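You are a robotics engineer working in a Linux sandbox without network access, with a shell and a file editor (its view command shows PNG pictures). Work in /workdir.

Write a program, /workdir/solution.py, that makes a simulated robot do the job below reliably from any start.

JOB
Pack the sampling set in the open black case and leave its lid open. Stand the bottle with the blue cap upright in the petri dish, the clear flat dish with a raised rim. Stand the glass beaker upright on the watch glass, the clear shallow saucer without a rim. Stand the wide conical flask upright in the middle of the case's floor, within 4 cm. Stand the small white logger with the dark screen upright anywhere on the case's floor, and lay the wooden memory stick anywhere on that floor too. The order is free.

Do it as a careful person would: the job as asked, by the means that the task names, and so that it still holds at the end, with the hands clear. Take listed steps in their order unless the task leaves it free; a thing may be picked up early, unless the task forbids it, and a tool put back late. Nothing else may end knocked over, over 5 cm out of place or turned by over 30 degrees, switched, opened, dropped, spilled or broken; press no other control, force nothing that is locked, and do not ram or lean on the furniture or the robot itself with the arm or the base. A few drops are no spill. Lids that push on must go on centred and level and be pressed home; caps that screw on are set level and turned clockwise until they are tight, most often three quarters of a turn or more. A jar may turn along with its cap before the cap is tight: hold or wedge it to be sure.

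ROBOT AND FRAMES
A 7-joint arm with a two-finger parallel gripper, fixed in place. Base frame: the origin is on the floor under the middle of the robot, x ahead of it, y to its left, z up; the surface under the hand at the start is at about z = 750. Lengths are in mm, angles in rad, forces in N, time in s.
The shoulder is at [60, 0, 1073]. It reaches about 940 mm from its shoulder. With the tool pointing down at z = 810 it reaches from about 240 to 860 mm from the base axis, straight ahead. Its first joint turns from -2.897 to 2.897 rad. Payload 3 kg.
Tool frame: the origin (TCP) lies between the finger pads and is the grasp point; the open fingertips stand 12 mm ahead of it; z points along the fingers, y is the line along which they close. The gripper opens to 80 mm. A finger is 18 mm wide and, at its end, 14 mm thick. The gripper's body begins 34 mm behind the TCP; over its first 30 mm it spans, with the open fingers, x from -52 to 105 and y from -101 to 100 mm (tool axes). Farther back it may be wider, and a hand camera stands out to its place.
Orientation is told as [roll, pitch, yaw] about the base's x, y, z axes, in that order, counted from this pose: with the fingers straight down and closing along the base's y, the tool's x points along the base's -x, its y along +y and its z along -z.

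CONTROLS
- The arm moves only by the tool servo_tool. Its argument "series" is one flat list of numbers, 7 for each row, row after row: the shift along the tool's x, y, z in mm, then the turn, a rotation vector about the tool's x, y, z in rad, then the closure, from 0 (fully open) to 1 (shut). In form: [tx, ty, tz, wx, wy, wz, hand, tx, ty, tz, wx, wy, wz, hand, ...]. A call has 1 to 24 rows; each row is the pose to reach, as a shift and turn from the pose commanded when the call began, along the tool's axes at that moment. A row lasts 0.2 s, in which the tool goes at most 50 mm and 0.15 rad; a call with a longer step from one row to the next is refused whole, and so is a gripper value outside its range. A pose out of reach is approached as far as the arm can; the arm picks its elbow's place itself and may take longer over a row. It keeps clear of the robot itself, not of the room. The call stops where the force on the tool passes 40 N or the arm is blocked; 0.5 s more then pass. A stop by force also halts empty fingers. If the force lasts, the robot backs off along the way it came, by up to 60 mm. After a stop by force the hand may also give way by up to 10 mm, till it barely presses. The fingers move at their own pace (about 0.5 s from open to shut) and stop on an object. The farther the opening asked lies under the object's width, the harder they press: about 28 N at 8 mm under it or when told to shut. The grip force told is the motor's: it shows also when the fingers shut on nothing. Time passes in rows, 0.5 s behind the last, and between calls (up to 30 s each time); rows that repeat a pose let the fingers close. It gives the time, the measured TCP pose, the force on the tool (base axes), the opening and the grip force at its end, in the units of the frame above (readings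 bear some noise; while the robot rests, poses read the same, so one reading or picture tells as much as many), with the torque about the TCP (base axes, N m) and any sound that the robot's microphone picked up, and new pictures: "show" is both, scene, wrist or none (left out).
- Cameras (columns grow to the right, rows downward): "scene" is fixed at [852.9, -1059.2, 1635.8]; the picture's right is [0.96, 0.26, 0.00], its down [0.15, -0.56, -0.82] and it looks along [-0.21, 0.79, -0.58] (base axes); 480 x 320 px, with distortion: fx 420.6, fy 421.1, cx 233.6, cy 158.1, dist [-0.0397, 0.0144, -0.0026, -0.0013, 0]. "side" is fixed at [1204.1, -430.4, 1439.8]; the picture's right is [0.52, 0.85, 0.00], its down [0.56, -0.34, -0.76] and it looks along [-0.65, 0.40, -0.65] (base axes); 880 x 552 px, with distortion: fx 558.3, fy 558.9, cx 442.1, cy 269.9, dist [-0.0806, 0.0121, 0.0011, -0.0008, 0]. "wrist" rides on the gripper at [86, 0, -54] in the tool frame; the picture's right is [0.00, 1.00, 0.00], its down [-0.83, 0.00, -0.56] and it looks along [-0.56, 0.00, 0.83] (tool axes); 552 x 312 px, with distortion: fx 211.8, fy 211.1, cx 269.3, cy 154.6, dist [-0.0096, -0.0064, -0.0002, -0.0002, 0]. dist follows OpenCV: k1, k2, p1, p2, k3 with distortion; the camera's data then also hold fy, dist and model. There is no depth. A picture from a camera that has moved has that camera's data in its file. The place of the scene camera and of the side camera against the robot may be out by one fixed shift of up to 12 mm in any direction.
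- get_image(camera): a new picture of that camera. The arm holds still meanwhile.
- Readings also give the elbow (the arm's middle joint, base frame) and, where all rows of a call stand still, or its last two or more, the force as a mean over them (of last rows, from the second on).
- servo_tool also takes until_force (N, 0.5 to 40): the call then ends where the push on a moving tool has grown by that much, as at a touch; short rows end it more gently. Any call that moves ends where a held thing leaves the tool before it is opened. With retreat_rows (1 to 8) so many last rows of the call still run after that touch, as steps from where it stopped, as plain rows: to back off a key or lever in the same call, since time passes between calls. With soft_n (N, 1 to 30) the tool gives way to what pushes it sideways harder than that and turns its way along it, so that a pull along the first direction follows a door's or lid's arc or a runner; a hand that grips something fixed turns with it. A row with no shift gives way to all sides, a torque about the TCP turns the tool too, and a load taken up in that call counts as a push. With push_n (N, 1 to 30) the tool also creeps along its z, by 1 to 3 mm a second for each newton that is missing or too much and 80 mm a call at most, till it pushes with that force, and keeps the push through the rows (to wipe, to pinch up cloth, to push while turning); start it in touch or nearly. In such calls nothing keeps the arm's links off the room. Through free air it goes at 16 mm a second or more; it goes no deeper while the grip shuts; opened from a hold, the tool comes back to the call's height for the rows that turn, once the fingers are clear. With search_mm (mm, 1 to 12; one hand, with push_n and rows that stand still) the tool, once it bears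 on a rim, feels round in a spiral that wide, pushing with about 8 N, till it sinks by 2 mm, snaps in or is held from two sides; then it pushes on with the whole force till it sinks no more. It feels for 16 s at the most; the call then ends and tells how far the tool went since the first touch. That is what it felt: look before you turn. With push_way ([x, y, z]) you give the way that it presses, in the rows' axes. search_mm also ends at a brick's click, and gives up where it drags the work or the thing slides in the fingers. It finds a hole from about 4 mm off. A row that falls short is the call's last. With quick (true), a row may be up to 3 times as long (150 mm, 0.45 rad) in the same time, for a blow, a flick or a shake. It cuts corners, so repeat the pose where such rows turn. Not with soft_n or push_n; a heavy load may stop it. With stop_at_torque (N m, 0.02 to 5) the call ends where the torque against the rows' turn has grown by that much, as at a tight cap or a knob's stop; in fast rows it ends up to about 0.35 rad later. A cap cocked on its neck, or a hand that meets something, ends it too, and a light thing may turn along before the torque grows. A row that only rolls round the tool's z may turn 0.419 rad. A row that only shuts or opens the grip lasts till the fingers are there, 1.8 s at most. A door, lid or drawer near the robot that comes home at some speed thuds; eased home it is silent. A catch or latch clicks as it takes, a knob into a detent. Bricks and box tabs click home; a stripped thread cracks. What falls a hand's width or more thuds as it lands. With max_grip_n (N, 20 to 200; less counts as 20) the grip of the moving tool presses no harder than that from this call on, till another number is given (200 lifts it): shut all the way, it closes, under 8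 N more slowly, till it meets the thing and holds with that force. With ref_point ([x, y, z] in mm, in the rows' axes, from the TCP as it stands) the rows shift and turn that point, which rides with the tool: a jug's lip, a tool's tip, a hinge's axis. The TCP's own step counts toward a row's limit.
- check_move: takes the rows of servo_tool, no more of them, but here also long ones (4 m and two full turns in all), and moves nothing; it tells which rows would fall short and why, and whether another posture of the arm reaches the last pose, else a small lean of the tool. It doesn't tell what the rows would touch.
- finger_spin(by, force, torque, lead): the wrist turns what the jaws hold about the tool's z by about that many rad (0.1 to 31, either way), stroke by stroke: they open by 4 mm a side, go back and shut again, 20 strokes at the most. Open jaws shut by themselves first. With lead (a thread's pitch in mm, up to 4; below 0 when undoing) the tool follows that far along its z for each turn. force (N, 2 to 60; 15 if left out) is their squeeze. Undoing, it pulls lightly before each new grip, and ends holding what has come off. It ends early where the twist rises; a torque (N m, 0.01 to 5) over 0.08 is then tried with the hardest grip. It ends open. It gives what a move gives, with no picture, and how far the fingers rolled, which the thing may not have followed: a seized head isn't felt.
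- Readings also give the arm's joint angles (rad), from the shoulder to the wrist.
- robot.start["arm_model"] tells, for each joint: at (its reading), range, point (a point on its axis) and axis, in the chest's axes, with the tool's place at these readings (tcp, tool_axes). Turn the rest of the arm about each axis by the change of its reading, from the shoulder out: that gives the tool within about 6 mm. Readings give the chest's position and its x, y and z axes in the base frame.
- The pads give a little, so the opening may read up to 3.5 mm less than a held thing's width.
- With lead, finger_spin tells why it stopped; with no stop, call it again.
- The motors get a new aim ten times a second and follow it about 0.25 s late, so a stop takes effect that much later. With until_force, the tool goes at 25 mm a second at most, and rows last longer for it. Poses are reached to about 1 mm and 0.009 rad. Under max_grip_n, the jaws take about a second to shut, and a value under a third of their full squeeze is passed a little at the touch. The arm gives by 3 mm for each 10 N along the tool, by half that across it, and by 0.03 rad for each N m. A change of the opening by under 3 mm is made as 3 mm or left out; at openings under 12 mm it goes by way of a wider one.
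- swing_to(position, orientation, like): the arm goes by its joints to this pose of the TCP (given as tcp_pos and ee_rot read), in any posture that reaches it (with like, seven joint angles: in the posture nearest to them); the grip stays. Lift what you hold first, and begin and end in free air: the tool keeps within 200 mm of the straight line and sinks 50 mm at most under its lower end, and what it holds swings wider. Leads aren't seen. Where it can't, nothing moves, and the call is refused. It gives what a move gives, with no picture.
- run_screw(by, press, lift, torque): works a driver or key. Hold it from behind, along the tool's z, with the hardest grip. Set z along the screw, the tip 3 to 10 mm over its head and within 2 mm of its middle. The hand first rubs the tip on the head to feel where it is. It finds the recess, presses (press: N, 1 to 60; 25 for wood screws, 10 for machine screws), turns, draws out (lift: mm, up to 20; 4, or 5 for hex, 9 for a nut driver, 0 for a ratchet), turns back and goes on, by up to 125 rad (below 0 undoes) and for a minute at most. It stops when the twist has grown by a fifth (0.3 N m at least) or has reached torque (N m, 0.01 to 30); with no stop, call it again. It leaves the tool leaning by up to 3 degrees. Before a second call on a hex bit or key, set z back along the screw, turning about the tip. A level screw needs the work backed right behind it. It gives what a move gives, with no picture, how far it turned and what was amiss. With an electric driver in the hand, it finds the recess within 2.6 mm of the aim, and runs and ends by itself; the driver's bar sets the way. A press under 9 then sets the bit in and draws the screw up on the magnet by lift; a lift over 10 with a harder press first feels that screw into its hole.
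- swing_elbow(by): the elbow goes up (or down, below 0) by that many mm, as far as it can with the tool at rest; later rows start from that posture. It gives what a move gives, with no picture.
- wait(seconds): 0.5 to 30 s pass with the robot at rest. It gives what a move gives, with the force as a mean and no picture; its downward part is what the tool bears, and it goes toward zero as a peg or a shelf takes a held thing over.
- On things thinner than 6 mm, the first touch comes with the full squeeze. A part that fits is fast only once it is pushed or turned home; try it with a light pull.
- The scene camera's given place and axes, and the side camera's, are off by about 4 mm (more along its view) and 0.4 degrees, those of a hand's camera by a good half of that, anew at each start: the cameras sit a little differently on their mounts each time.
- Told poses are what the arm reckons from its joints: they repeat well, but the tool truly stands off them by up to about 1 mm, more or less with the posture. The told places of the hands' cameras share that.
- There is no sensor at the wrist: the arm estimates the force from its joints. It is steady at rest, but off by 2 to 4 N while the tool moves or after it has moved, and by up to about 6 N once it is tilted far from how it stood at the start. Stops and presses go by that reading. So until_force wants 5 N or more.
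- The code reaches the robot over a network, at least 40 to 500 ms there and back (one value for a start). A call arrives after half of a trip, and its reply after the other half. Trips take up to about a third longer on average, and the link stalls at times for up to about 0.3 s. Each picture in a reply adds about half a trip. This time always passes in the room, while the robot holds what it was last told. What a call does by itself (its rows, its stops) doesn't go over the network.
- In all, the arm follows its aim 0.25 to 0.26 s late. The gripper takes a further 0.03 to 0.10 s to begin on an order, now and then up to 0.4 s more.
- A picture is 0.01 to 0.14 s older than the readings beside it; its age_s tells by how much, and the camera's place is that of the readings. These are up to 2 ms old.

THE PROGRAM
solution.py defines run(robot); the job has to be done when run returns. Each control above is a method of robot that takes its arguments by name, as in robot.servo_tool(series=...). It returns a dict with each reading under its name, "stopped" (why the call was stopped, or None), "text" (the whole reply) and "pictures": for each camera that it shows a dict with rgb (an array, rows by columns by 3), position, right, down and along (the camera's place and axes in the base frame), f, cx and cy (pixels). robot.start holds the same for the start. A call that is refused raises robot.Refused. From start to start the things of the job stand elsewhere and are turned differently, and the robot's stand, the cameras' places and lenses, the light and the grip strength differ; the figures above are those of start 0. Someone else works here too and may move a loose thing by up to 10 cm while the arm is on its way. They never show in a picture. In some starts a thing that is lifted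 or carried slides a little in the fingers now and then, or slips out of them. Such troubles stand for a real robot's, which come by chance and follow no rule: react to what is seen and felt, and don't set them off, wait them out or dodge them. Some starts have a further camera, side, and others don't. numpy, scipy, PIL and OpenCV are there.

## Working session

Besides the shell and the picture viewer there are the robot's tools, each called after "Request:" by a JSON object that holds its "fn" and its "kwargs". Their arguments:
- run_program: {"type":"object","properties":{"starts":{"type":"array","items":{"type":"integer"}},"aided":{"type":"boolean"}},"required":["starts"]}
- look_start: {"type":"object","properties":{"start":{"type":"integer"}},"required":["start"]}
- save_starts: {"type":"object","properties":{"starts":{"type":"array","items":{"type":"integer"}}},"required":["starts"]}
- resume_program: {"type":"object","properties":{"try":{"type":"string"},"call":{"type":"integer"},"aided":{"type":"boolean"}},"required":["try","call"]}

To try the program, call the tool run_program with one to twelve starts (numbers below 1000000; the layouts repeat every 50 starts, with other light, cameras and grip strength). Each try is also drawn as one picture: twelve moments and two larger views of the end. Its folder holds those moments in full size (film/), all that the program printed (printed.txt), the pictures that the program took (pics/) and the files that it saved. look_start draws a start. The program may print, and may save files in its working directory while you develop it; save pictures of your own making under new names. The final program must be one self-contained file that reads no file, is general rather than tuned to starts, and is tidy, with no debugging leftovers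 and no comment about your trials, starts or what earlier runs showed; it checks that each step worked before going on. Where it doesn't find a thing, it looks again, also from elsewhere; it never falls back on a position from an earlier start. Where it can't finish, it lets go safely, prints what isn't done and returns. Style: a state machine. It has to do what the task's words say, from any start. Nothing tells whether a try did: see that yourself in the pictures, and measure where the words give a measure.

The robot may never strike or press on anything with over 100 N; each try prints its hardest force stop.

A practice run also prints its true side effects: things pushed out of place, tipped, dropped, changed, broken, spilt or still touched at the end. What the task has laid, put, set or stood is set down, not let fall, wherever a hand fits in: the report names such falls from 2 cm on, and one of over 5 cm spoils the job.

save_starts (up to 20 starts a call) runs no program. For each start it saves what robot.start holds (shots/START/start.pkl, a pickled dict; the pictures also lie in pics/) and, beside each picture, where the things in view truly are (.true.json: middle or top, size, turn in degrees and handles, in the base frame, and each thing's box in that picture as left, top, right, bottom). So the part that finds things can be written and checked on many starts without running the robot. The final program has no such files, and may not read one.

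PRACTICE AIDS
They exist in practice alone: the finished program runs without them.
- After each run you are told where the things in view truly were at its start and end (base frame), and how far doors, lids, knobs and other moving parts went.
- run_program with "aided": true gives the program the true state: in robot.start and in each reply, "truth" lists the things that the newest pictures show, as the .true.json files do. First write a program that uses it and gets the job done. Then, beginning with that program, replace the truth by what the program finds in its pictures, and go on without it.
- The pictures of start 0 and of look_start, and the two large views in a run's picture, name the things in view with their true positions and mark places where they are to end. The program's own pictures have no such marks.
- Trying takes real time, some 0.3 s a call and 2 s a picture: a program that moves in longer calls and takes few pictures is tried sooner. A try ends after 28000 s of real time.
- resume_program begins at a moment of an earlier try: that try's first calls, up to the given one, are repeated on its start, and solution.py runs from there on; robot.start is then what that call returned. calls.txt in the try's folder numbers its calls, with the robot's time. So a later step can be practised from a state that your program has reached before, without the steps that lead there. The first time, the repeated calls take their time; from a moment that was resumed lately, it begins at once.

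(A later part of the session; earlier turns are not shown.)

```bash
cd /workdir && cat src/b_shapes.py src/d_looks.py src/d_more.py
```

```text
# ---------------------------------------------------------------- solids

class Block:
    """A box between two corners, given in some frame."""

    def __init__(self, low, high, frame=np.eye(4)):
        low, high = np.array(low, float), np.array(high, float)
        self.half = (high - low) / 2
        self.frame = frame @ pose(at=(low + high) / 2)

    def placed(self, frame):
        return Block(-self.half, self.half, frame @ self.frame)

    def local(self, points):
        return (points - self.frame[:3, 3]) @ self.frame[:3, :3]

    def distance(self, points):
        p = self.local(points)
        a, b, c = (np.abs(p[..., k]) - self.half[k] for k in range(3))
        outside = np.sqrt(np.maximum(a, 0) ** 2 + np.maximum(b, 0) ** 2 + np.maximum(c, 0) ** 2)
        return outside + np.minimum(np.maximum(np.maximum(a, b), c), 0)

    def hides(self, eye, points):
        """Whether the block lies between the eye and each point."""
        a = self.local(eye)
        way = self.local(points) - a
        way = np.where(np.abs(way) < 1e-6, 1e-6, way)
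        near, far = (-self.half - a) / way, (self.half - a) / way
        enter, leave = np.minimum(near, far).max(-1), np.maximum(near, far).min(-1)
        return (enter < leave) & (leave > 0) & (enter < 1)


class Cone(Block):
    """A round solid about a frame's z, from one height and radius to another."""

    def __init__(self, z0, z1, r0, r1, frame=np.eye(4)):
        wide = max(r0, r1)
        super().__init__((-wide, -wide, z0), (wide, wide, z1), frame)
        self.radii = r0, r1

    def placed(self, frame):
        return Cone(-self.half[2], self.half[2], *self.radii, frame @ self.frame)

    def distance(self, points):
        p = self.local(points)
        slope = (self.radii[1] - self.radii[0]) / (2 * self.half[2])
        radius = np.mean(self.radii) + slope * np.clip(p[..., 2], -self.half[2], self.half[2])
        a = (np.hypot(p[..., 0], p[..., 1]) - radius) / np.hypot(1, slope)
        b = np.abs(p[..., 2]) - self.half[2]
        return np.hypot(np.maximum(a, 0), np.maximum(b, 0)) + np.minimum(np.maximum(a, b), 0)

    def hides(self, eye, points):
        return self.distance(eye + np.multiply.outer(np.linspace(0, 1, 40), points - eye)).min(0) < 0


def placed(solids, frame):
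    return [s.placed(frame) for s in solids]


def above(solids, level):
    """Those of the solids that rise over the level, and over the floor of the case."""
    return [s for s in solids if s.frame[2, 3] + s.half[2] > max(level, FLOOR_LEVEL) + 1]


def clearance(centres, radii, solids, cap=40.0):
    """The least gap, up to cap, between each set of balls (..., n, 3) and the solids."""
    gap = np.full(centres.shape[:-2], cap)
    if not centres.size:
        return gap
    middle = centres.mean(-2)
    spread = (np.linalg.norm(centres - middle[..., None, :], axis=-1) + radii).max(-1)
    for solid in solids:
        near = solid.distance(middle) - spread < gap
        if near.any():
            gap[near] = np.minimum(gap[near], (solid.distance(centres[near]) - radii).min(-1))
    return gap


def ring(radius, z, count=48):
    angle = np.arange(count) * 2 * np.pi / count
    return np.column_stack([radius * np.cos(angle), radius * np.sin(angle), np.full(count, float(z))])


def rounded(half_x, half_y, radius, *levels):
    """The corners of a slab with rounded upright edges."""
    arc = ring(radius, 0, 24) @ turn(2, 1e-3).T
    plan = arc + np.sign(arc) * (half_x - radius, half_y - radius, 0)
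    plan = np.vstack([plan, plan * (1, -1, 1), plan * (-1, 1, 1)])
    return np.vstack([plan + z * UP for z in levels])


def segment(a, b, count):
    return np.linspace(np.array(a, float), np.array(b, float), count)


# ---------------------------------------------------------------- sizes of the furniture and the case

BENCH_Z = 750.0
BENCH = Block((-2000, -2000, -100), (2000, 2000, 0), pose(at=(0, 0, BENCH_Z)))

# The workstation's frame lies on the bench at the computer's front left corner, y towards the wall.
COMPUTER_TOP = 96.0
COMPUTER = Block((0, 0, 0), (338, 298, COMPUTER_TOP))
KEYBOARD = Block((-223, -87, 0), (223, 87, 22), flat_pose(74, -119, 0, 0.025))
MONITOR = Block((-150, 0, 0), (480, 62, 385), pose(turn(0, -0.06), (0, 186, 180)))
MONITOR_FOOT = [Cone(COMPUTER_TOP, 107, r, r, pose(at=(182 + x, 195, 0)))
                for x, r in ((-45, 82), (-28, 94), (0, 101), (28, 94), (45, 82))]
PAPER_TAG = Block((120, 68, COMPUTER_TOP), (210, 195, 107))
ANALYSER = Block((-1100, -240, 0), (-350, 420, 460))
WORKSTATION = [
    COMPUTER, MONITOR, *MONITOR_FOOT, ANALYSER,
    Block((-155, -212, 0), (303, -25, 28)),
    Block((300, -202, 0), (400, -22, 38)),
    Block((140, 215, 0), (205, 280, 300)),
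    Block((-1100, -140, 460), (-330, 420, 900)),
    Block((-400, 30, 440), (-120, 420, 900)),
    Block((-1100, -180, 603), (-195, 420, 662)),
    Block((-400, 250, 0), (1200, 500, 1000)),
    Block((455, -560, 0), (1200, -140, 45)),
    Block((640, -560, 0), (1200, -140, 130)),
]

# The case's frame lies on the bench under its middle, y towards the hinge.
FLOOR_Z = 4.0
FLOOR_LEVEL = BENCH_Z + FLOOR_Z
CASE_BODY = Block((-145, -125, 0), (145, 125, 40))
CASE_WALLS = [Block((-145, -125, 0), (145, -119, 40)), Block((-145, 119, 0), (145, 125, 40)),
              Block((-145, -125, 0), (-139, 125, 40)), Block((139, -125, 0), (145, 125, 40))]
CASE_FLOOR = Block((-145, -125, -20), (145, 125, FLOOR_Z))
HINGE = pose(turn(0, np.radians(-100)), (0, 125, 58))
LID = Block((-145, -250, -18), (145, 0, 0), HINGE)
LID_CATCH = Block((-40, -262, -18), (40, -250, 0), HINGE)


# ---------------------------------------------------------------- how the things look

def body(corners, count=48):
    return lambda frame, eye: outline(apply(frame, corners), eye, count)


def hoop(radius, z, count=48):
    return lambda frame, eye: ring_edges(frame, radius, z, count)


def front(corners, count=32):
    """The outline of a face that shows only from the frame's -y."""
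    def edges(frame, eye):
        facing = unit(frame[:3, 3] - eye) @ frame[:3, 1] > 0.25
        return outline(apply(frame, corners), eye, count) if facing else np.zeros((3, 0, 3))
    return edges


def patch_clue(layer, low, high, z, radius):
    """Where a patch of that radius, z over the ground, is high in one of the view's layers."""
    def clue(view, chart, ground, solids):
        flat, seen = chart.lay(view, np.clip((getattr(view, layer) - low) / (high - low), 0, 1), ground + z, solids)
        sigma = radius / 2 / chart.cell
        return blur(flat, sigma) - 0.6 * blur(flat, 3 * sigma), seen
    return clue


def ring_clue(radius, z, contrast, scale):
    """Where a ring of that radius, z over the ground, stands out by some contrast across it."""
    def clue(view, chart, ground, solids):
        fine = chart.cell * view.focal[0] / max(view.eye[2] - np.median(ground) - z, 60)
        flat, seen = chart.lay(view, blur(view.tone, 0.45 * fine + 0.1), ground + z, solids)
        seen = cv2.erode(seen, np.ones((5, 5)))
        bands = [chart.shifts(flat, ring(radius + step, 0, 32)) for step in (-4, 0, 4)]
        masks = chart.shifts(seen, ring(radius, 0, 32))
        total = sum(np.clip(contrast(*band) / scale, 0, 1) * mask for *band, mask in zip(*bands, masks))
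        return blur(total / (sum(masks) + 4), 0.7), sum(masks) / 32
    return clue


class Looks:
    """Clues to where a thing may be, the turns worth trying, the least fit, and its parts: edges, layer and response."""

    def __init__(self, clues, turns, least, *parts):
        self.clues, self.least, self.parts = clues, least, parts
        self.yaws = np.arange(turns) * 2 * np.pi / turns
        self.freedom = LEVEL if turns > 1 else SLIDE

    def matcher(self, solids=()):
        return lambda view, frame, reach: [
            Match(view, shape(frame, view.eye), getattr(view, layer), response, reach, solids)
            for shape, layer, response in self.parts]

    def laid(self, lay):
        """These looks for a thing whose own frame lies that way in the frame that is fitted."""
        return Looks([], 2, self.least, *[(lambda frame, eye, shape=shape: shape(frame @ lay, eye), *rest)
                                          for shape, *rest in self.parts])

    def refit(self, frame, views, solids=(), reaches=(5, 3)):
        return fit(frame, views, self.matcher(solids), self.freedom, reaches)

    def search(self, views, chart, ground, allowed, solids=(), count=9):
        """The frame on the ground's allowed cells that fits the views best, and how well."""
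        clues = [clue(view, chart, ground, solids) for clue in self.clues for view in views]
        score = sum(value * seen for value, seen in clues) / (sum(seen for _, seen in clues) + 0.5)
        solids = [s for s in solids if any(s.hides(v.eye, chart.points(ground + 9)[::8, ::8]).any() for v in views)]
        fits = [self.refit(flat_pose(*chart.xy[at], ground[at], yaw), views, solids, (5, 3) if len(self.yaws) == 1 else (9, 6))
                for at, _ in chart.peaks(score * allowed, count, 18) for yaw in self.yaws]
        fits = [self.refit(frame, views, solids) for _, frame in distinct([f[::-1] for f in fits], 3, 0.1, 3)]
        return max(fits, key=lambda f: f[1])


def lathe(*rings):
    return np.vstack([ring(radius, z) for radius, z in rings])


def upright_slab(half_x, half_z, radius, z, *ys):
    return rounded(half_x, half_z, radius, *ys)[:, [0, 2, 1]] + z * UP


def spout_yaw(frame, views):
    """The way in which the beaker's rim bulges."""
    score, steps = np.zeros(72), np.arange(72)
    for view in views:
        circles = np.array([apply(frame, ring(radius, 94, 72)) for radius in np.arange(28, 45, 0.5)])
        tone = view.read(blur(view.tone, 0.6), view.project(circles))
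        lines = ridge(tone[:-12], tone[6:-6], tone[12:]).clip(0) * view.sees(circles[16])
        rim = median_filter(lines[:11].argmax(0), 15, mode="wrap")
        for k, bulge in ((-2, 3), (-1, 6), (0, 8), (1, 6), (2, 3)):
            score += np.roll((lines[rim + bulge, steps] - lines[rim, steps]) / (lines.max(0) + 0.05), k)
    return yaw_of(frame) + np.radians(5 * np.argmax(score))


def lighter_inside(inner, middle, outer):
    return np.maximum(inner, middle) - outer


def unlike_inside(inner, middle, outer):
    return np.abs(inner - outer)


BOTTLE_LOOKS = Looks([patch_clue("blue", 0.15, 0.35, 135, 22)], 1, 0.55,
                     (body(lathe((23.3, 116), (23.3, 141.3))), "blue", step_down(0.2)),
                     (body(lathe((34, 1), (35, 6), (35, 96)), 24), "tone", any_step(0.06)))
BEAKER_LOOKS = Looks([ring_clue(34.5, 94, ridge, 0.07)], 1, 0.55, (hoop(34.1, 93.3), "tone", line(0.08)),
                     (body(lathe((33.5, 0.5), (35.3, 88)), 24), "tone", any_step(0.06)))
FLASK_LOOKS = Looks([ring_clue(16.2, 143, ridge, 0.06), ring_clue(41.5, 3, unlike_inside, 0.05)], 1, 0.55,
                    (hoop(16.2, 143, 32), "tone", line(0.06)),
                    (body(lathe((41.5, 0), (41.2, 8.5), (19, 100)), 32), "tone", any_step(0.05)))
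LOGGER_LOOKS = Looks([patch_clue("tone", 0.55, 0.8, 74, 14)], 12, 0.55,
                     (body(upright_slab(34, 37.3, 12, 38, -13.5, 13.5)), "tone", step_down(0.15)),
                     (front(upright_slab(30, 34, 9.5, 38, -14)), "tone", step_up(0.2)))
STICK_LOOKS = Looks([patch_clue("wood", 0.15, 0.35, 8, 12)], 12, 0.5,
                    (body(rounded(11, 26.3, 3, 1.5, 9.5) - (0, 6.3, 0), 40), "wood", step_down(0.2)),
                    (body(grid([-6, 6], [20, 32], [3, 7]), 10), "tone", step_down(0.15)))
WHITE_STICK_LOOKS = Looks([patch_clue("tone", 0.55, 0.8, 7, 10)], 12, 0.62,
                          (body(rounded(9.5, 16.5, 3, 1.5, 7) - (0, 6, 0), 36), "tone", step_down(0.2)),
                          (body(grid([-6, 6], [10.5, 22.5], [2, 6]), 10), "tone", step_down(0.15)))
PETRI_LOOKS = Looks([ring_clue(44, 10, lighter_inside, 0.03)], 1, 0.35,
                    (body(lathe((44.3, 1.5), (44, 14))), "tone", step_down(0.03)), (hoop(43.5, 13), "tone", line(0.03)))
WATCH_GLASS_LOOKS = Looks([ring_clue(38.5, 11, lighter_inside, 0.03)], 1, 0.4, (hoop(40, 11.2), "tone", step_down(0.03)))


# ---------------------------------------------------------------- a black box that may stand in or by the case

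BOX_LID = Block((-76, -43.5, -14), (76, 43.5, 14))
BOX_BODY = Block((-72.5, -40, -23), (72.5, 40, 23))
BODY_IN_LID = pose(at=(0, 0, -15))
BOX_LEAST = 0.58
TUMBLE = (20, 20, 20, 0.15, 0.15, 0.15)
LEVELS = np.arange(44, 141, 6.0)
CASE_EDGES = [rounded(144, 124.5, 12.5, 39), rounded(139, 119, 9, 39), rounded(138, 118, 9, 4), rounded(144, 124.5, 12.5, 8)]


def flat_slopes(view, chart, case):
    """The picture's slopes at each level and cell, scaled to 1 at a clear edge, and where they count."""
    unexplained = np.ones_like(view.free)
    for corners in CASE_EDGES:
        pixels = view.project(outline(apply(case, corners), view.eye, 100)[0])
        for a, b in zip(pixels, np.roll(pixels, 1, 0)):
            if min(a[0], b[0]) > -5000:
                cv2.line(unexplained, tuple(int(v) for v in a.round()), tuple(int(v) for v in b.round()), 0, 3)
    layers = np.dstack([blur(view.shade, 1.0), unexplained])
    laid = [chart.lay(view, layers, BENCH_Z + z, [LID.placed(case)]) for z in LEVELS]
    seen = np.array([cv2.erode(mask, np.ones((3, 3))) * flat[..., 1] for flat, mask in laid])
    dy, dx = np.gradient(np.array([flat[..., 0] for flat, _ in laid]), axis=(1, 2))
    size = np.hypot(dx, dy) + 1e-6
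    rise = (chart.xy - view.eye[:2]) / (view.eye[2] - BENCH_Z - LEVELS)[:, None, None, None]
    strength = np.clip(size / 0.04 - 0.25, 0, 1)
    strength *= np.clip(3 - 3 * np.array([blur(layer, 3.5) for layer in strength]), 0, 1) * seen
    return dx / size, dy / size, ((dx * rise[..., 0] + dy * rise[..., 1]) / size).astype(np.float32), strength, seen


def box_guesses(views, case):
    """Poses of the box's lid whose top edges the views support, with the box lying flat or on its long side."""
    chart, pad = Chart(case[:2, 3], 330, 3.5), np.array([30, 30, 4])
    slopes = [flat_slopes(view, chart, case) for view in views]
    sights = np.maximum(sum(s[4] for s in slopes) + 0.3, 2)

    def votes(way):
        way = way.astype(np.float32)
        total = sum(strength * np.maximum(1 - 7 * (x * way[0] + y * way[1] + z * way[2]) ** 2, 0)
                    for x, y, z, strength, _ in slopes)
        return np.pad((total / sights) ** 1.5, pad[::-1, None])

    def mean_along(volume, ends, count, level):
        steps = np.round(segment(*ends, count) / (chart.cell, chart.cell, 6)).astype(int) + pad
        return sum(volume[z + level, y:y + chart.shape[0], x:x + chart.shape[1]] for x, y, z in steps) / count

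    found, near_case = [], CASE_BODY.placed(case).distance(chart.points(BENCH_Z)) < 120
    for heading in np.radians(np.arange(0, 180, 5)):
        across = votes(turn(2, heading)[:, 1])
        for pitch in np.radians([-14, 0, 14]):
            rot = turn(2, heading) @ turn(1, pitch)
            along = votes(rot[:, 0])
            for half, height, rolls in ((43.5, 49, [0]), (14, 87, [QUARTER, -QUARTER])):
                foot = LEVELS - height * np.cos(pitch) - 76 * abs(np.sin(pitch))
                for level in np.flatnonzero((np.abs(foot - 7) < 9) | ((np.abs(foot - 40) < 6) & (pitch == 0))):
                    score = sum(mean_along(along, grid([-66, 66], [s * half], [0]) @ rot.T, 6, level)
                                + 0.6 * mean_along(across, grid([75 * s], [6 - half, half - 6], [0]) @ rot.T, 3, level)
                                for s in (1, -1))
                    found += [(value, pose(rot, (*chart.xy[at], BENCH_Z + LEVELS[level])) @ pose(turn(0, roll), (0, 0, half - 57.5)))
                              for at, value in chart.peaks(score * near_case) for roll in rolls]
    return distinct(found, 10, 0.15, 30)


def block_matcher(block, solids):
    return lambda view, frame, reach: [
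        Match(view, block_edges(block.placed(frame), view.eye), view.shade, any_step(0.12), reach, solids)]


def fit_box(lid, views, solids):
    """The box's lid and body as blocks fitted to the views, and how well they agree."""
    base = lid @ BODY_IN_LID
    for reaches in ((8, 5), (4, 3)):
        lid, top = fit(lid, views, block_matcher(BOX_LID, solids + [BOX_BODY.placed(base)]), TUMBLE, reaches)
        base, low = fit(lid @ BODY_IN_LID, views, block_matcher(BOX_BODY, solids + [BOX_LID.placed(lid)]),
                        (1, 1, 1, 0.01, 0.01, 0.01), reaches)
    return [BOX_LID.placed(lid), BOX_BODY.placed(base)], 0.75 * top + 0.25 * low


def find_box(views, case):
    """The box's blocks, or none if it isn't about the case, and how well the best guess agrees with the views."""
    solids = placed(CASE_WALLS + [LID], case)
    blocks, agreed = max((fit_box(lid, views, solids) for _, lid in box_guesses(views, case)), key=lambda f: f[1])
    return (blocks if agreed > BOX_LEAST else []), agreed
```

```bash
cd /workdir && cat src/g_zroom.py x/topple.py x/dev.py lib.py t50.py t51.py
```

```text
# ---------------------------------------------------------------- making room

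MOST_SHIFT, MOST_TURN = 47.0, np.radians(26)
SPARE_AREAS = [Block((-35, -810, -1), (295, -270, 1)), Block((35, 35, COMPUTER_TOP - 1), (300, 170, COMPUTER_TOP + 1))]


def plan_shift(world, kind, tracks, costs, joints, opening, pitch=0.0):
    """The move that takes a thing a short way along one of the tracks of spots, and levels its pitch; or None."""
    options, beside = [], above(world.solids(without=[kind, *SEAT]), world.spots[kind][2])
    for grip in kind.grips:
        picks, cost = pick_ways(world, kind, grip)
        i, j = grid(best_of(cost, 10), np.arange(len(tracks))).astype(int).T
        stances = stance_at(tracks[j], grip.stances[i, None])
        stances[..., 4] -= pitch * np.cos(grip.stances[i, 3:4])
        paths = np.concatenate([picks[i], straight(picks[i, -1], *np.swapaxes(stances, 0, 1), count=3),
                                straight(stances[:, -1], backed_off(stances[:, -1], APPROACH), count=2)], 1)
        gap = Space(beside, grip.width, kind, grip.stances[0]).hand_gap(paths[:, GRIP_STEP:-2])
        space = Space(world.solids(without=[kind]), grip.opening)
        blocked = (gap.min(1) < np.minimum(3, gap[:, 0] - 3)) | (space.hand_gap(paths).min(1) < 1)
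        cost = np.where(blocked, np.inf, cost[i] + costs[j])
        keep = best_of(cost, 30)
        index, postures, cost = space.entries(paths[keep], cost[keep], GRIP_STEP)
        if len(cost):
            options.append((cost.min(), grip, grip.stances[i[keep[index]]], stances[keep[index]], postures, cost))
    for _, grip, helds, stances, postures, cost in sorted(options, key=lambda o: o[0])[:4]:
        route = Space(world.solids(), max(opening, grip.opening)).route(joints, postures, cost)
        if route:
            return Move(grip, helds[route[1]], route[0], stances[route[1]])
    return None


def plan_freeing(world, kind, joints, opening):
    """The move that stands a hemmed-in thing a little aside, from where it can be packed; or None."""
    spots = shifted(world.spots[kind], np.vstack([ring(way, 0, 16) for way in (50, 80, 110, 140)]))
    inside = np.any([area.placed(world.workstation).distance(spots[:, :3]) <= 0 for area in SPARE_AREAS], 0)
    others = above(world.solids(without=[kind]) + [PAPER_TAG.placed(world.workstation)], spots[0, 2])
    gap = clearance(apply(spot_frame(spots), kind.cover[:, :3]), kind.cover[:, 3], others, 90.0)
    for spot in spots[best_of(np.where(inside & (gap > 25), 60 / gap.clip(1), np.inf), 10)]:
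        tracks = np.array([[shifted(spot, LIFT * UP), spot]])
        move, after = plan_shift(world, kind, tracks, np.zeros(1), joints, opening), copy(world)
        after.spots = {**world.spots, kind: spot}
        if move and plan_picking(after, kind, joints, opening):
            return move
    return None


class Footprint:
    """The black box seen from above: its spot, its pitch, and its blocks as they stand level about that spot."""

    def __init__(self, blocks):
        middle = blocks[0].frame @ pose(at=(0, 0, -12))
        if middle[2, 1] > 0.5:
            middle = middle @ pose(turn(2, np.pi))
        self.on_side, self.pitch = abs(middle[2, 2]) < 0.5, -np.arcsin(middle[2, 0])
        self.half = np.array([76, 27 if self.on_side else 43.5])
        self.spot = shifted(spot_of(middle), -(43.5 if self.on_side else 26) * UP)
        lid = pose(turn(0, -QUARTER * self.on_side)) @ pose(at=(0, 0, 12))
        self.blocks = [BOX_LID.placed(lid), BOX_BODY.placed(lid @ BODY_IN_LID)]

    def gaps(self, points, spots):
        """For the box at each of the spots, the level distances from it to the points."""
        local = apply(inverse(spot_frame(spots)), points) * (1, 1, 0)
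        return np.min([block.distance(local) for block in self.blocks], 0)

    def wall_gaps(self, case, spots):
        """For the box at each of the spots, how far each corner stays from the case's two nearest walls."""
        corners = apply(inverse(case) @ spot_frame(spots), grid(*[(-h, h) for h in self.half], [0]))
        return ((139, 119) - np.abs(corners[..., :2])).reshape(-1, 8)


def flask_berths(world):
    """The flask's berths that keep clear of the dishes."""
    points = world.berths(FLASK)[0]
    return points[np.all([np.linalg.norm(points - world.spots[dish][:3], axis=1) > FLASK.radius + dish.radius + 3
                          for dish in SEAT], 0)]


def crowded_berth(world):
    """The berth on which the box leaves the least room, and by how much that is too little."""
    box, berths = Footprint(world.box), flask_berths(world)
    berths = [berths[np.argmax(box.gaps(berths, box.spot))], *(world.spots[dish][:3] for dish in SEAT)]
    lack = (FLASK.radius + 3.5, 33, 33) - box.gaps(berths, box.spot)
    return berths[np.argmax(lack)], lack.max()


def box_in_the_way(world):
    return all(kind in world.spots for kind in (BOX, *SEAT)) and crowded_berth(world)[1] > 0


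def nearest(spots, to):
    """Of the spots, the one most like each of the others, above all in its turn."""
    return spots[np.linalg.norm((to[:, None] - spots) * (1, 1, 1, 300), axis=-1).argmin(1)]


def plan_box_shift(world, home, joints, opening):
    """The move that takes a box on its side off a dish, which it may nudge, yet keeps it near its home; or None."""
    box, (x, y, _) = Footprint(world.box), world.in_case([home[:3]])[0]
    yaws = box.spot[3] + wrapped(yaw_of(world.case) + np.radians(np.arange(0, 360, 2.5)) - box.spot[3])
    steps = np.arange(-75, 76, 1.5)
    spots = grid(x + steps, y + steps, [FLOOR_Z], yaws[np.abs(wrapped(yaws - home[3])) < MOST_TURN])
    spots[:, :3] = apply(world.case, spots[:, :3])
    spots, middles = spots[box.wall_gaps(world.case, spots).min(1) > 1.5], [block.frame[:3, 3] for block in box.blocks]
    way = np.linalg.norm(apply(spot_frame(spots), middles) - apply(spot_frame(home), middles), axis=-1).max(1)
    dishes, radii = np.array([world.spots[dish][:3] for dish in SEAT]), np.array([dish.radius for dish in SEAT])
    x, y, z = world.in_case(dishes).T
    cornered = np.column_stack([np.sign(x) * np.minimum(np.abs(x) + 8, 138 - radii), np.minimum(y + 8, 75), z])
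    spare = np.minimum((box.gaps(apply(world.case, cornered), spots) - radii).min(1) + 4,
                       box.gaps(flask_berths(world), spots).max(1) - FLASK.radius - 1)
    cost = way / 10 + 4 * np.abs(wrapped(spots[:, 3] - home[3])) - 2.4 * np.sqrt(spare.clip(0, 11))
    keep = best_of(np.where((way < MOST_SHIFT) & (spare > 0), cost, np.inf), 4)
    clear = (box.gaps(dishes, spots) - radii).min(1)
    roomy = spots[(clear > 4) & (box.wall_gaps(world.case, spots).min(1) > 7)]
    if not len(keep) or not len(roomy):
        return None
    run_ups = nearest(spots[clear > 1], spots[keep])
    landings = nearest(roomy, run_ups)
    tracks = np.stack([shifted(landings, LIFT * UP), *shifted(np.array([landings, run_ups, spots[keep]]), 4 * UP), spots[keep]], 1)
    return plan_shift(world, BOX, tracks, cost[keep], joints, opening, box.pitch)


def plan_box_push(world, home, joints):
    """The swings and the stances by which shut fingers push a flat box off a berth; or None."""
    box, (berth, lack) = Footprint(world.box), crowded_berth(world)
    frame = spot_frame(box.spot)
    local = apply(inverse(frame), [berth])[0, :2]
    face = np.argmax(np.abs(local) - box.half)
    out, touch = np.sign(local[face]) * frame[:3, face], local.clip(25 - box.half, box.half - 25)
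    touch[face] = np.sign(local[face]) * box.half[face]
    depths = np.arange(min(lack + 12.5, 26, 38 - np.linalg.norm(box.spot[:3] - home[:3])))
    gaps = box.wall_gaps(world.case, shifted(box.spot, -depths[:, None] * out))
    on_rim = (gaps[:1] < 0) & (abs(box.pitch) > 0.08)
    depth = depths[((gaps > -9) | on_rim).all(1)].max(initial=0)
    x, y, top = apply(frame, [(*touch, 52 - touch[0] * np.sin(box.pitch))])[0]
    stances = grid([x], [y], top - np.array([8, 18]), box.spot[3] + ALL_YAWS, tilts(0, 8, 16, 24, 32))
    ladder = shifted(stances[:, None], np.arange(6, 30, 2)[:, None] * out)
    stances = ladder[np.arange(len(ladder)), np.argmax(Space(world.box, 0).hand_gap(ladder) > 0, 1)]
    before = shifted(stances, 8 * out)
    paths = np.stack([backed_off(before, APPROACH), backed_off(before, APPROACH / 2), before, shifted(stances, -depth * out)], 1)
    space = Space(world.solids(without=[BOX]), 0)
    gap = np.minimum(space.hand_gap(paths).min(1), Space(world.box, 0).hand_gap(paths[:, :3]).min(1))
    cost = crowding(gap, 3) + 2 * np.abs(stances[:, 4]) + space.posture_cost(before)
    paths, cost = paths[best_of(cost, 20)], cost[best_of(cost, 20)]
    index, postures, cost = space.entries(paths, cost, 2)
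    route = Space(world.solids(), 0).route(joints, postures, cost)
    return route and (route[0], paths[index[route[1]]])
# practice only: lay things over on purpose, to practise standing them up again
SKIP_SEARCH=True
def topple(P,rng):
    arm=P.arm;foot=P.held_frame()[:3,3];best=None
    space=Space(P.world.solids(without=[P.kind]),80)
    for sign in (1,-1):
        goal=pose(at=foot+12*UP)@pose(from_rotvec(sign*arm.aim[:3,1]*(0.9 if P.kind is not LOGGER else 0.6)))@pose(at=-foot)@arm.aim
        if P.kind is LOGGER and P.move.grip.width==28 and rng.random()<.75: goal=pose(at=foot)@pose(from_rotvec(sign*P.held_frame()[:3,0]*0.6))@pose(at=-foot)@arm.aim
        q,ok=solve_joints(goal[None],arm.joints)
        g=min(space.gap(q)[0],20)+5*rng.random()-(0 if ok[0] else 100)
        if best is None or g>best[0]: best=g,goal
    if best[0]<5: return False
    arm.slide((best[1],10),until_force=14);arm.jaws(80);arm.slide((moved(arm.aim,70*UP),12),until_force=14)
    return True
_init,_hoist,_set,_choose=Packer.__init__,Packer.hoist,Packer.set_down,Packer.choose
def init(self,robot):
    _init(self,robot);self.rng=np.random.default_rng(int(np.sum(robot.start['pictures']['wrist']['rgb'],dtype=np.int64)))
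    self.todo={k:self.rng.random()<(.4 if k is LOGGER else .7) for k in (LOGGER,BEAKER,BOTTLE,FLASK)};self.done=set()
def hoist(self):
    if self.todo.get(self.kind) and self.kind not in self.done and topple(self,self.rng):
        self.done.add(self.kind);return self.recover
    return _hoist(self)
def set_down(self):
    if self.kind in self.todo and self.kind not in self.done:
        mid=apply(self.world.case,[(self.rng.uniform(-40,40),self.rng.uniform(-50,-20),45)])[0]-self.held_frame()[:3,3]
        self.arm.slide((moved(self.arm.aim,mid*(1,1,0)),15),(moved(self.arm.aim,mid),10),until_force=12)
        self.done.add(self.kind)
        if topple(self,self.rng): return self.recover
        return self.carry
    return _set(self)
def choose(self):
    if SKIP_SEARCH:
        for k in self.done:
            if k not in self.world.spots: self.setbacks[k]=99
        self.second_round=True;self.setbacks[STICK]=99
    return _choose(self)
Packer.__init__,Packer.hoist,Packer.set_down,Packer.choose=init,hoist,set_down,choose
import pickle,time,traceback
NAMES={'water bottle':BOTTLE,'lab beaker':BEAKER,'conical flask':FLASK,'room logger':LOGGER,'wooden memory stick':STICK,'petri dish':PETRI,'watch glass':WATCH_GLASS,'white memory stick':WHITE_STICK}
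TN={v:k for k,v in NAMES.items()}
class Rec:
    def __init__(self,robot):
        self.r=robot;self.start=robot.start;self.Refused=robot.Refused;self.log=[('start',{},robot.start,'')];self.T={};self.tag='';self.f=open('log.txt','w');self.cur=None;self.notes=[];self.up(robot.start)
    def up(self,r):
        for t in r.get('truth',[]):
            n=t['name']+(' body' if t['name']=='tool case' and 'top' not in t else '');o=self.T.get(n);c=lambda t:np.array(t.get('centre',t.get('top')))
            if o and 'lot tag' not in n and 'cap' not in n and 'vial' not in n and 'key' not in n and (np.abs(c(o)-c(t)).max()>3 or abs(o.get('tilt',0)-t.get('tilt',0))>3) and not(n==self.cur and self.tag.split()[0] in('grasp','carry','set_down','check','try_hold','hoist','aim','shift')):
                self.say('  MOVED',n,c(o),c(t),t.get('tilt'));(self.tag[-3:]=='box' and 'box' in n) or self.notes.append(f'moved {n} {np.linalg.norm(c(o)-c(t)):.0f} t{t.get("tilt")} @{self.tag}')
            self.T[n]=t
    def say(self,*a): print(*a,file=self.f,flush=True)
    def __getattr__(self,n):
        def call(**k):
            try: r=getattr(self.r,n)(**k)
            except self.Refused as e: self.say('REFUSED',n,e,self.log[-1][2].get('joint angles'),np.round(k.get('like',0),3).tolist());self.notes.append('refused');raise
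            self.log.append((n,k,r,self.tag))
            if 'time' in r:
                st=r['stopped'] or ''
                if st and 'as much as was asked' not in st: self.notes.append(f'stop@{self.tag}:{st[:60]}')
                self.say('   ',len(self.log)-1,n[:5],round(r['time']),r['tcp_pos'],r['force'],r['opening'],r['finger_force'],st[:100],[l[:90] for l in r['text'].split('\n') if l.split(':')[0] not in ('time','tcp_pos','ee_rot','force','wrist_torque','opening','finger_force','joint angles','elbow','chest position','chest axes','mean force',"joints allow a turn about the tool's z of") and not l.startswith('stopped') and l] or '')
            else:
                t=[t for t in r.get('truth',[]) if t['name']==self.cur]
                self.say('   ',len(self.log)-1,'pic',*([t[0]['centre'],t[0]['foot_top_z'],t[0]['yaw'],t[0]['tilt']] if t else []))
            self.up(r)
            return r
        return call
def err(R,kind,frame):
    t=R.T.get(TN.get(kind))
    if not t: return '?'
    e=frame[:2,3]-t['centre'][:2];y=np.degrees(yaw_of(frame))-t['yaw']
    return f'e{e} z{frame[2,3]-t["foot_top_z"][0]:.0f}'+(f' y{(y+180)%360-180:.0f}' if kind in(LOGGER,STICK,WHITE_STICK) else '')
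def spy(R):
    kind_of={k.looks:k for k in NAMES.values()}
    search,confirm,box,pick,fw,fc=Looks.search,Scout.confirm,find_box,plan_picking,find_workstation,find_case
    def s(self,views,*a,**k):
        t0=time.time();f,g=search(self,views,*a,**k);kd=kind_of.get(self);R.say('  search',kd and kd.name,len(views),f'{g:.2f}',err(R,kd,f),f'{time.time()-t0:.1f}s');return f,g
    def c(self,kind,view,*a):
        known=spot_frame(self.world.spots[kind]);f,g=kind.looks.refit(known,[view],self.world.blinds());ok=confirm(self,kind,view,*a)
        R.say('  confirm',kind.name,ok,f'{g:.2f} shift {np.linalg.norm((f-known)[:3,3]):.1f}','single',err(R,kind,f),'now',err(R,kind,spot_frame(self.world.spots[kind])),f'spout {(np.degrees(self.world.spots[kind][3])-R.T.get(TN[kind],{}).get("yaw",0))%360-180:.0f}' if kind is BEAKER else '');return ok
    fs=Scout.find_spout
    def sp(self):
        r=fs(self);e=(np.degrees(self.world.spots[BEAKER][3])-R.T[TN[BEAKER]]['yaw'])%360-180;R.say('  spout',r,round(e))
        if r and abs(e)>20: R.notes.append(f'spout{e:.0f}')
        return r
    Scout.find_spout=sp
    sh,sl,fe=Scout.shows,slide_in_hand,Scout.finds_elsewhere
    def shows(self,kind,view,least,leeway):
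        ok=sh(self,kind,view,least,leeway)
        if least<0.2:
            known=spot_frame(self.world.spots[kind]);f,g=kind.looks.refit(known,[view],self.world.blinds());R.say('  shows',kind.name,ok,f'{g:.2f} shift {np.linalg.norm((f-known)[:3,3]):.1f}')
        return ok
    def slide(kind,frame,tool,view):
        r=sl(kind,frame,tool,view);t=R.T[TN[kind]];true=np.array([*t['centre'][:2],t['foot_top_z'][0]])-frame[:3,3];R.say('  slide',r,'true',true,t['tilt'])
        if r.any() or np.linalg.norm(true)>5: R.notes.append(f'slide@{R.tag} {r} true{true}')
        return r
    def elsewhere(self,dish,*a):
        r=fe(self,dish,*a)
        if r: R.notes.append(f'elsewhere {dish.name} @{R.tag} {err(R,dish,spot_frame(self.world.spots[dish]))}')
        return r
    Scout.shows,Scout.finds_elsewhere=shows,elsewhere;globals().update(slide_in_hand=slide)
    def b(*a):
        r=box(*a);R.say('  box',f'{r[1]:.2f}',r[0] and r[0][0].frame[:3,3],[(t['centre'],t['yaw'],t['tilt']) for n,t in R.T.items() if 'box' in n]);return r
    def p(w,k,*a):
        t0=time.time();r=pick(w,k,*a);R.say('  plan',k.name,r and f'w{r[0].width} tilt{np.degrees(r[1][4]):.0f} n{len(r[2])}',f'{time.time()-t0:.0f}s')
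        if not r and 'noplan '+k.name[:6] not in R.notes: R.notes.append('noplan '+k.name[:6])
        return r
    def w(*a): r=fw(*a);R.say('  ws',r[0][:2,3],f'{np.degrees(yaw_of(r[0])):.1f} {r[1]:.2f}');return r
    def cs(*a): r=fc(*a);R.say('  case',r[0][:2,3],f'{np.degrees(yaw_of(r[0])):.1f} {r[1]:.2f}',R.T.get('tool case'));return r
    Looks.search,Scout.confirm=s,c;globals().update(find_box=b,plan_picking=p,find_workstation=w,find_case=cs)
def verdict(R):
    T=R.T;out=[]
    try:
        t=T['tool case'];c=t.get('centre',t.get('top'));C=flat_pose(c[0],c[1],750,np.radians(t['yaw']))
        for k in PACKING_ORDER:
            t=T[TN[k]];p=apply(inverse(C),[t['centre']])[0];z=t['foot_top_z'][0]
            d=np.linalg.norm(np.array(t['centre'][:2])-T[TN[DISH_FOR[k]]]['centre'][:2]) if k in DISH_FOR else np.hypot(*p[:2])
            ok=(t['tilt']<5 or k is STICK) and (d<9 if k in DISH_FOR else abs(z-754)<2 and (d<40 if k is FLASK else abs(p[0])<130 and abs(p[1])<110))
            out.append(f'{k.name[:3]}'+(f'{d:.0f}' if k not in(STICK,LOGGER) else '')+('' if ok else f'!BAD(z{z:.0f},t{t["tilt"]})'))
    except KeyError as e: out.append(f'no truth {e}')
    return ' '.join(out)
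def run(robot):
    np.set_printoptions(suppress=True,precision=1,linewidth=250)
    R=Rec(robot);spy(R);t0=time.time();states=[];worlds=[]
    try:
        P=Packer(R);state=P.survey
        while state:
            R.cur=TN.get(P.kind);R.tag=state.__name__+' '+(P.kind.name.split()[-1] if P.kind else '');R.say(R.tag)
            w=P.world;worlds.append(dict(tag=R.tag,n=len(R.log),ws=w.workstation,case=w.case,spots={k.name:v for k,v in w.spots.items()},packed=[k.name for k in w.packed],box=[(b.half,b.frame) for b in w.box],joints=P.arm.joints,opening=P.arm.opening,held=P.move and P.move.held,path=P.path))
            if state.__name__ not in('survey','inspect_case','choose','examine','approach','grasp','try_hold','hoist','aim','carry','set_down','check','review','finish'): R.notes.append(R.tag)
            state=state()
    except Exception: R.say(traceback.format_exc());R.notes.append('CRASH '+traceback.format_exc().split('\n')[-2])
    finally:
        pickle.dump(R.log,open('log.pkl','wb'));pickle.dump(worlds,open('worlds.pkl','wb'))
        R.say('SUMMARY',verdict(R),f'{time.time()-t0:.0f}s calls{len(R.log)}','; '.join(R.notes))
import build,time,sys,os
from util import *
exec(compile(build.source(),'all','exec'))
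np.set_printoptions(suppress=True,linewidth=200,precision=2)
def sviews(s,cams=('scene','side','wrist')):
    d=start(s);return [View(d['pictures'][c],np.array(d['joint angles']),d['opening'],told_frame(d['pictures'][c]) if c=='wrist' else None) for c in cams]
def wrap(a): return (a+np.pi)%(2*np.pi)-np.pi
def truecase(s):
    c,a=casepose(truth(s));return flat_pose(c[0],c[1],750,a)
def rtool(r): return pose(Rotation.from_euler("xyz", r["ee_rot"]).as_matrix() @ TOOL_DOWN, r["tcp_pos"])
def shots(run,tags=None):
    "pictures of a recorded run: dicts with view, tag, truth, tool, opening, n"
    log=pickle.load(open(f'/workdir/runs/{run}/log.pkl','rb'));out=[];last=None;r=log[0][2];T={}
    M=camera_mount(r['pictures']['wrist'],np.array(r['joint angles']),rtool(r),r['opening'])
    for n,(name,args,r,tag) in enumerate(log):
        if 'time' in r: last=r
        T={**T,**{t['name']:t for t in r.get('truth',[])}}
        for c,p in (r.get('pictures') or {}).items():
            if tags and not any((tag or 'start').endswith(t) for t in tags): continue
            v=View(p,np.array(last['joint angles']),last['opening'],rtool(last)@M if c=='wrist' else None)
            out.append(dict(view=v,cam=c,tag=tag or 'start',truth={t['name']:t for t in r.get('truth',[])},all=T,n=n,opening=last['opening'],joints=np.array(last['joint angles']),tool=rtool(last)))
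    return out
def bgr(v,g=.7): return np.ascontiguousarray(gam(v.rgb[...,::-1].astype(np.uint8),g))
def runs(*pre): return [r for r in sorted(os.listdir('/workdir/runs')) if r[:3] in pre and os.path.exists(f'/workdir/runs/{r}/log.pkl')]
def tc(S):
    for sh in S:
        if 'tool case' in sh['truth']:
            t=sh['truth']['tool case'];c=t.get('centre',t.get('top'));return flat_pose(c[0],c[1],750,np.radians(t['yaw']))
def tframe(t): return flat_pose(*t['centre'][:2],t['foot_top_z'][0],np.radians(t['yaw']))
def alltruth(s):
    T={}
    for k in (s%50,s%50+50):
        if os.path.exists(f'/workdir/shots/{k}'): T={**truth(k),**T}
    return T
def truews(s,T=None):
    T={**alltruth(s),**(T or {})}
    if 'space key' in T:
        k=np.array(T['space key']['centre']);a=0 if k[1]>400 else -np.pi/4
        return flat_pose(*(k-turn(2,a)@[355-360,424-582,0])[:2],750,a)
KN={k.name:k for k in PACKING_ORDER+[WHITE_STICK,PETRI,WATCH_GLASS,BOX]}
def lworld(run,tag=None,i=-1):
    "World as the program knew it when it entered a state"
    W=pickle.load(open(f'/workdir/runs/{run}/worlds.pkl','rb'));d=[x for x in W if tag is None or x['tag'].startswith(tag)][i];w=World()
    w.workstation,w.case,w.spots,w.packed,w.unseen=d['ws'],d['case'],{KN[k]:v for k,v in d['spots'].items()},{KN[k] for k in d['packed']},[]
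    w.box=[Block(-h,h,f) for h,f in d['box']]
    if w.box: w.spots[BOX]=Footprint(w.box).spot
    return w,d
from lib import *
N={'bottle':'water bottle','beaker':'lab beaker','flask':'conical flask','logger':'room logger'}
def cases(groups=('027',),extra=('026_start268','024_start226')):
    out=[]
    for r in runs(*groups)+list(extra):
        S=shots(r);cur=None
        for s in S:
            if s['tag'].startswith('relocate') and s['tag'].split()[-1] in N:
                k=s['tag'].split()[-1];t=s['all'].get(N[k])
                if cur is None or cur['k']!=k: cur=dict(run=r,k=k,S=[]);out.append(cur)
                cur['S'].append(s);cur['t']=t
            else: cur=None
    return [c for c in out if c['t']['tilt']>20]
if __name__=='__main__':
    C=cases();pickle.dump([(c['run'],c['k']) for c in C],open('/tmp/cases.pkl','wb'));rows=[]
    for c in C: print(c['run'],c['k'],len(c['S']),c['t']['centre'],c['t']['yaw'],c['t']['tilt'])
    for name,ks in (('a',('logger',)),('b',('beaker','bottle')),('c',('flask',))):
        rows=[]
        for c in C:
            if c['k'] not in ks: continue
            ims=[]
            for s in c['S'][:6]:
                v=s['view'];p=v.project(np.array([c['t']['centre']]))[0];h=100 if name=='a' else 170
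                ims.append(cv2.resize(cv2.getRectSubPix(bgr(v,.9),(h,h),tuple(map(float,p.clip(0,600)))),(200,200),interpolation=cv2.INTER_CUBIC))
            ims+=[ims[0]*0]*(6-len(ims));rows.append(np.hstack(ims))
        cv2.imwrite(f'v/{name}.png',np.vstack(rows))
from lib import *
from t50 import cases
K={'bottle':BOTTLE,'beaker':BEAKER,'flask':FLASK,'logger':LOGGER}
try: C=pickle.load(open('/tmp/lying.pkl','rb'))
except: C=None
C=cases();ims=[]
for c in C:
    if len(sys.argv)>1 and c['k'] not in sys.argv[1]: continue
    kind=K[c['k']];w,d=lworld(c['run'],'relocate '+c['k'],-1);near=w.spots[kind];V=[s['view'] for s in c['S']];t=c['t'];o=f"{c['run'][9:]} {c['k']} t{t['tilt']} d{np.linalg.norm(near[:2]-t['centre'][:2]):.0f}"
    for n in (2,3,5):
        t0=time.time();chart=Chart(near,200,3);views=V[:n][-3:]
        f,g=search_toppled(kind,views,chart,w.ground(chart),w.blinds())
        mid=apply(f,[t['size'][2]/2*UP])[0]
        o+=f" | {g:.2f} e{(mid-t['centre']).round().astype(int)} t{np.degrees(np.arccos(f[2,2])):.0f} y{np.degrees(np.arctan2(f[1,2],f[0,2])):.0f}"
        if n==3:
            v=views[-1];im=bgr(v,.9);im=cv2.resize(im,None,fx=2,fy=2);p=v.project(np.array([t['centre']]))[0]*2
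            for (shape,_,_),col in zip(TOPPLED_LOOKS[kind][1].parts,((0,255,0),(0,0,255),(255,0,0))):
                for q in v.project(shape(f,v.eye)[0]): cv2.circle(im,tuple((q*2+.5).round().astype(int).tolist()),1,col,-1)
            ims.append(cv2.getRectSubPix(im,(300,300),tuple(map(float,p.clip(0,1000)))))
    print(o,f'{time.time()-t0:.1f}s',flush=True)
ims+=[ims[0]*0]*(-len(ims)%6);cv2.imwrite('v/a.png',np.vstack([np.hstack(ims[i:i+6]) for i in range(0,len(ims),6)]))
```

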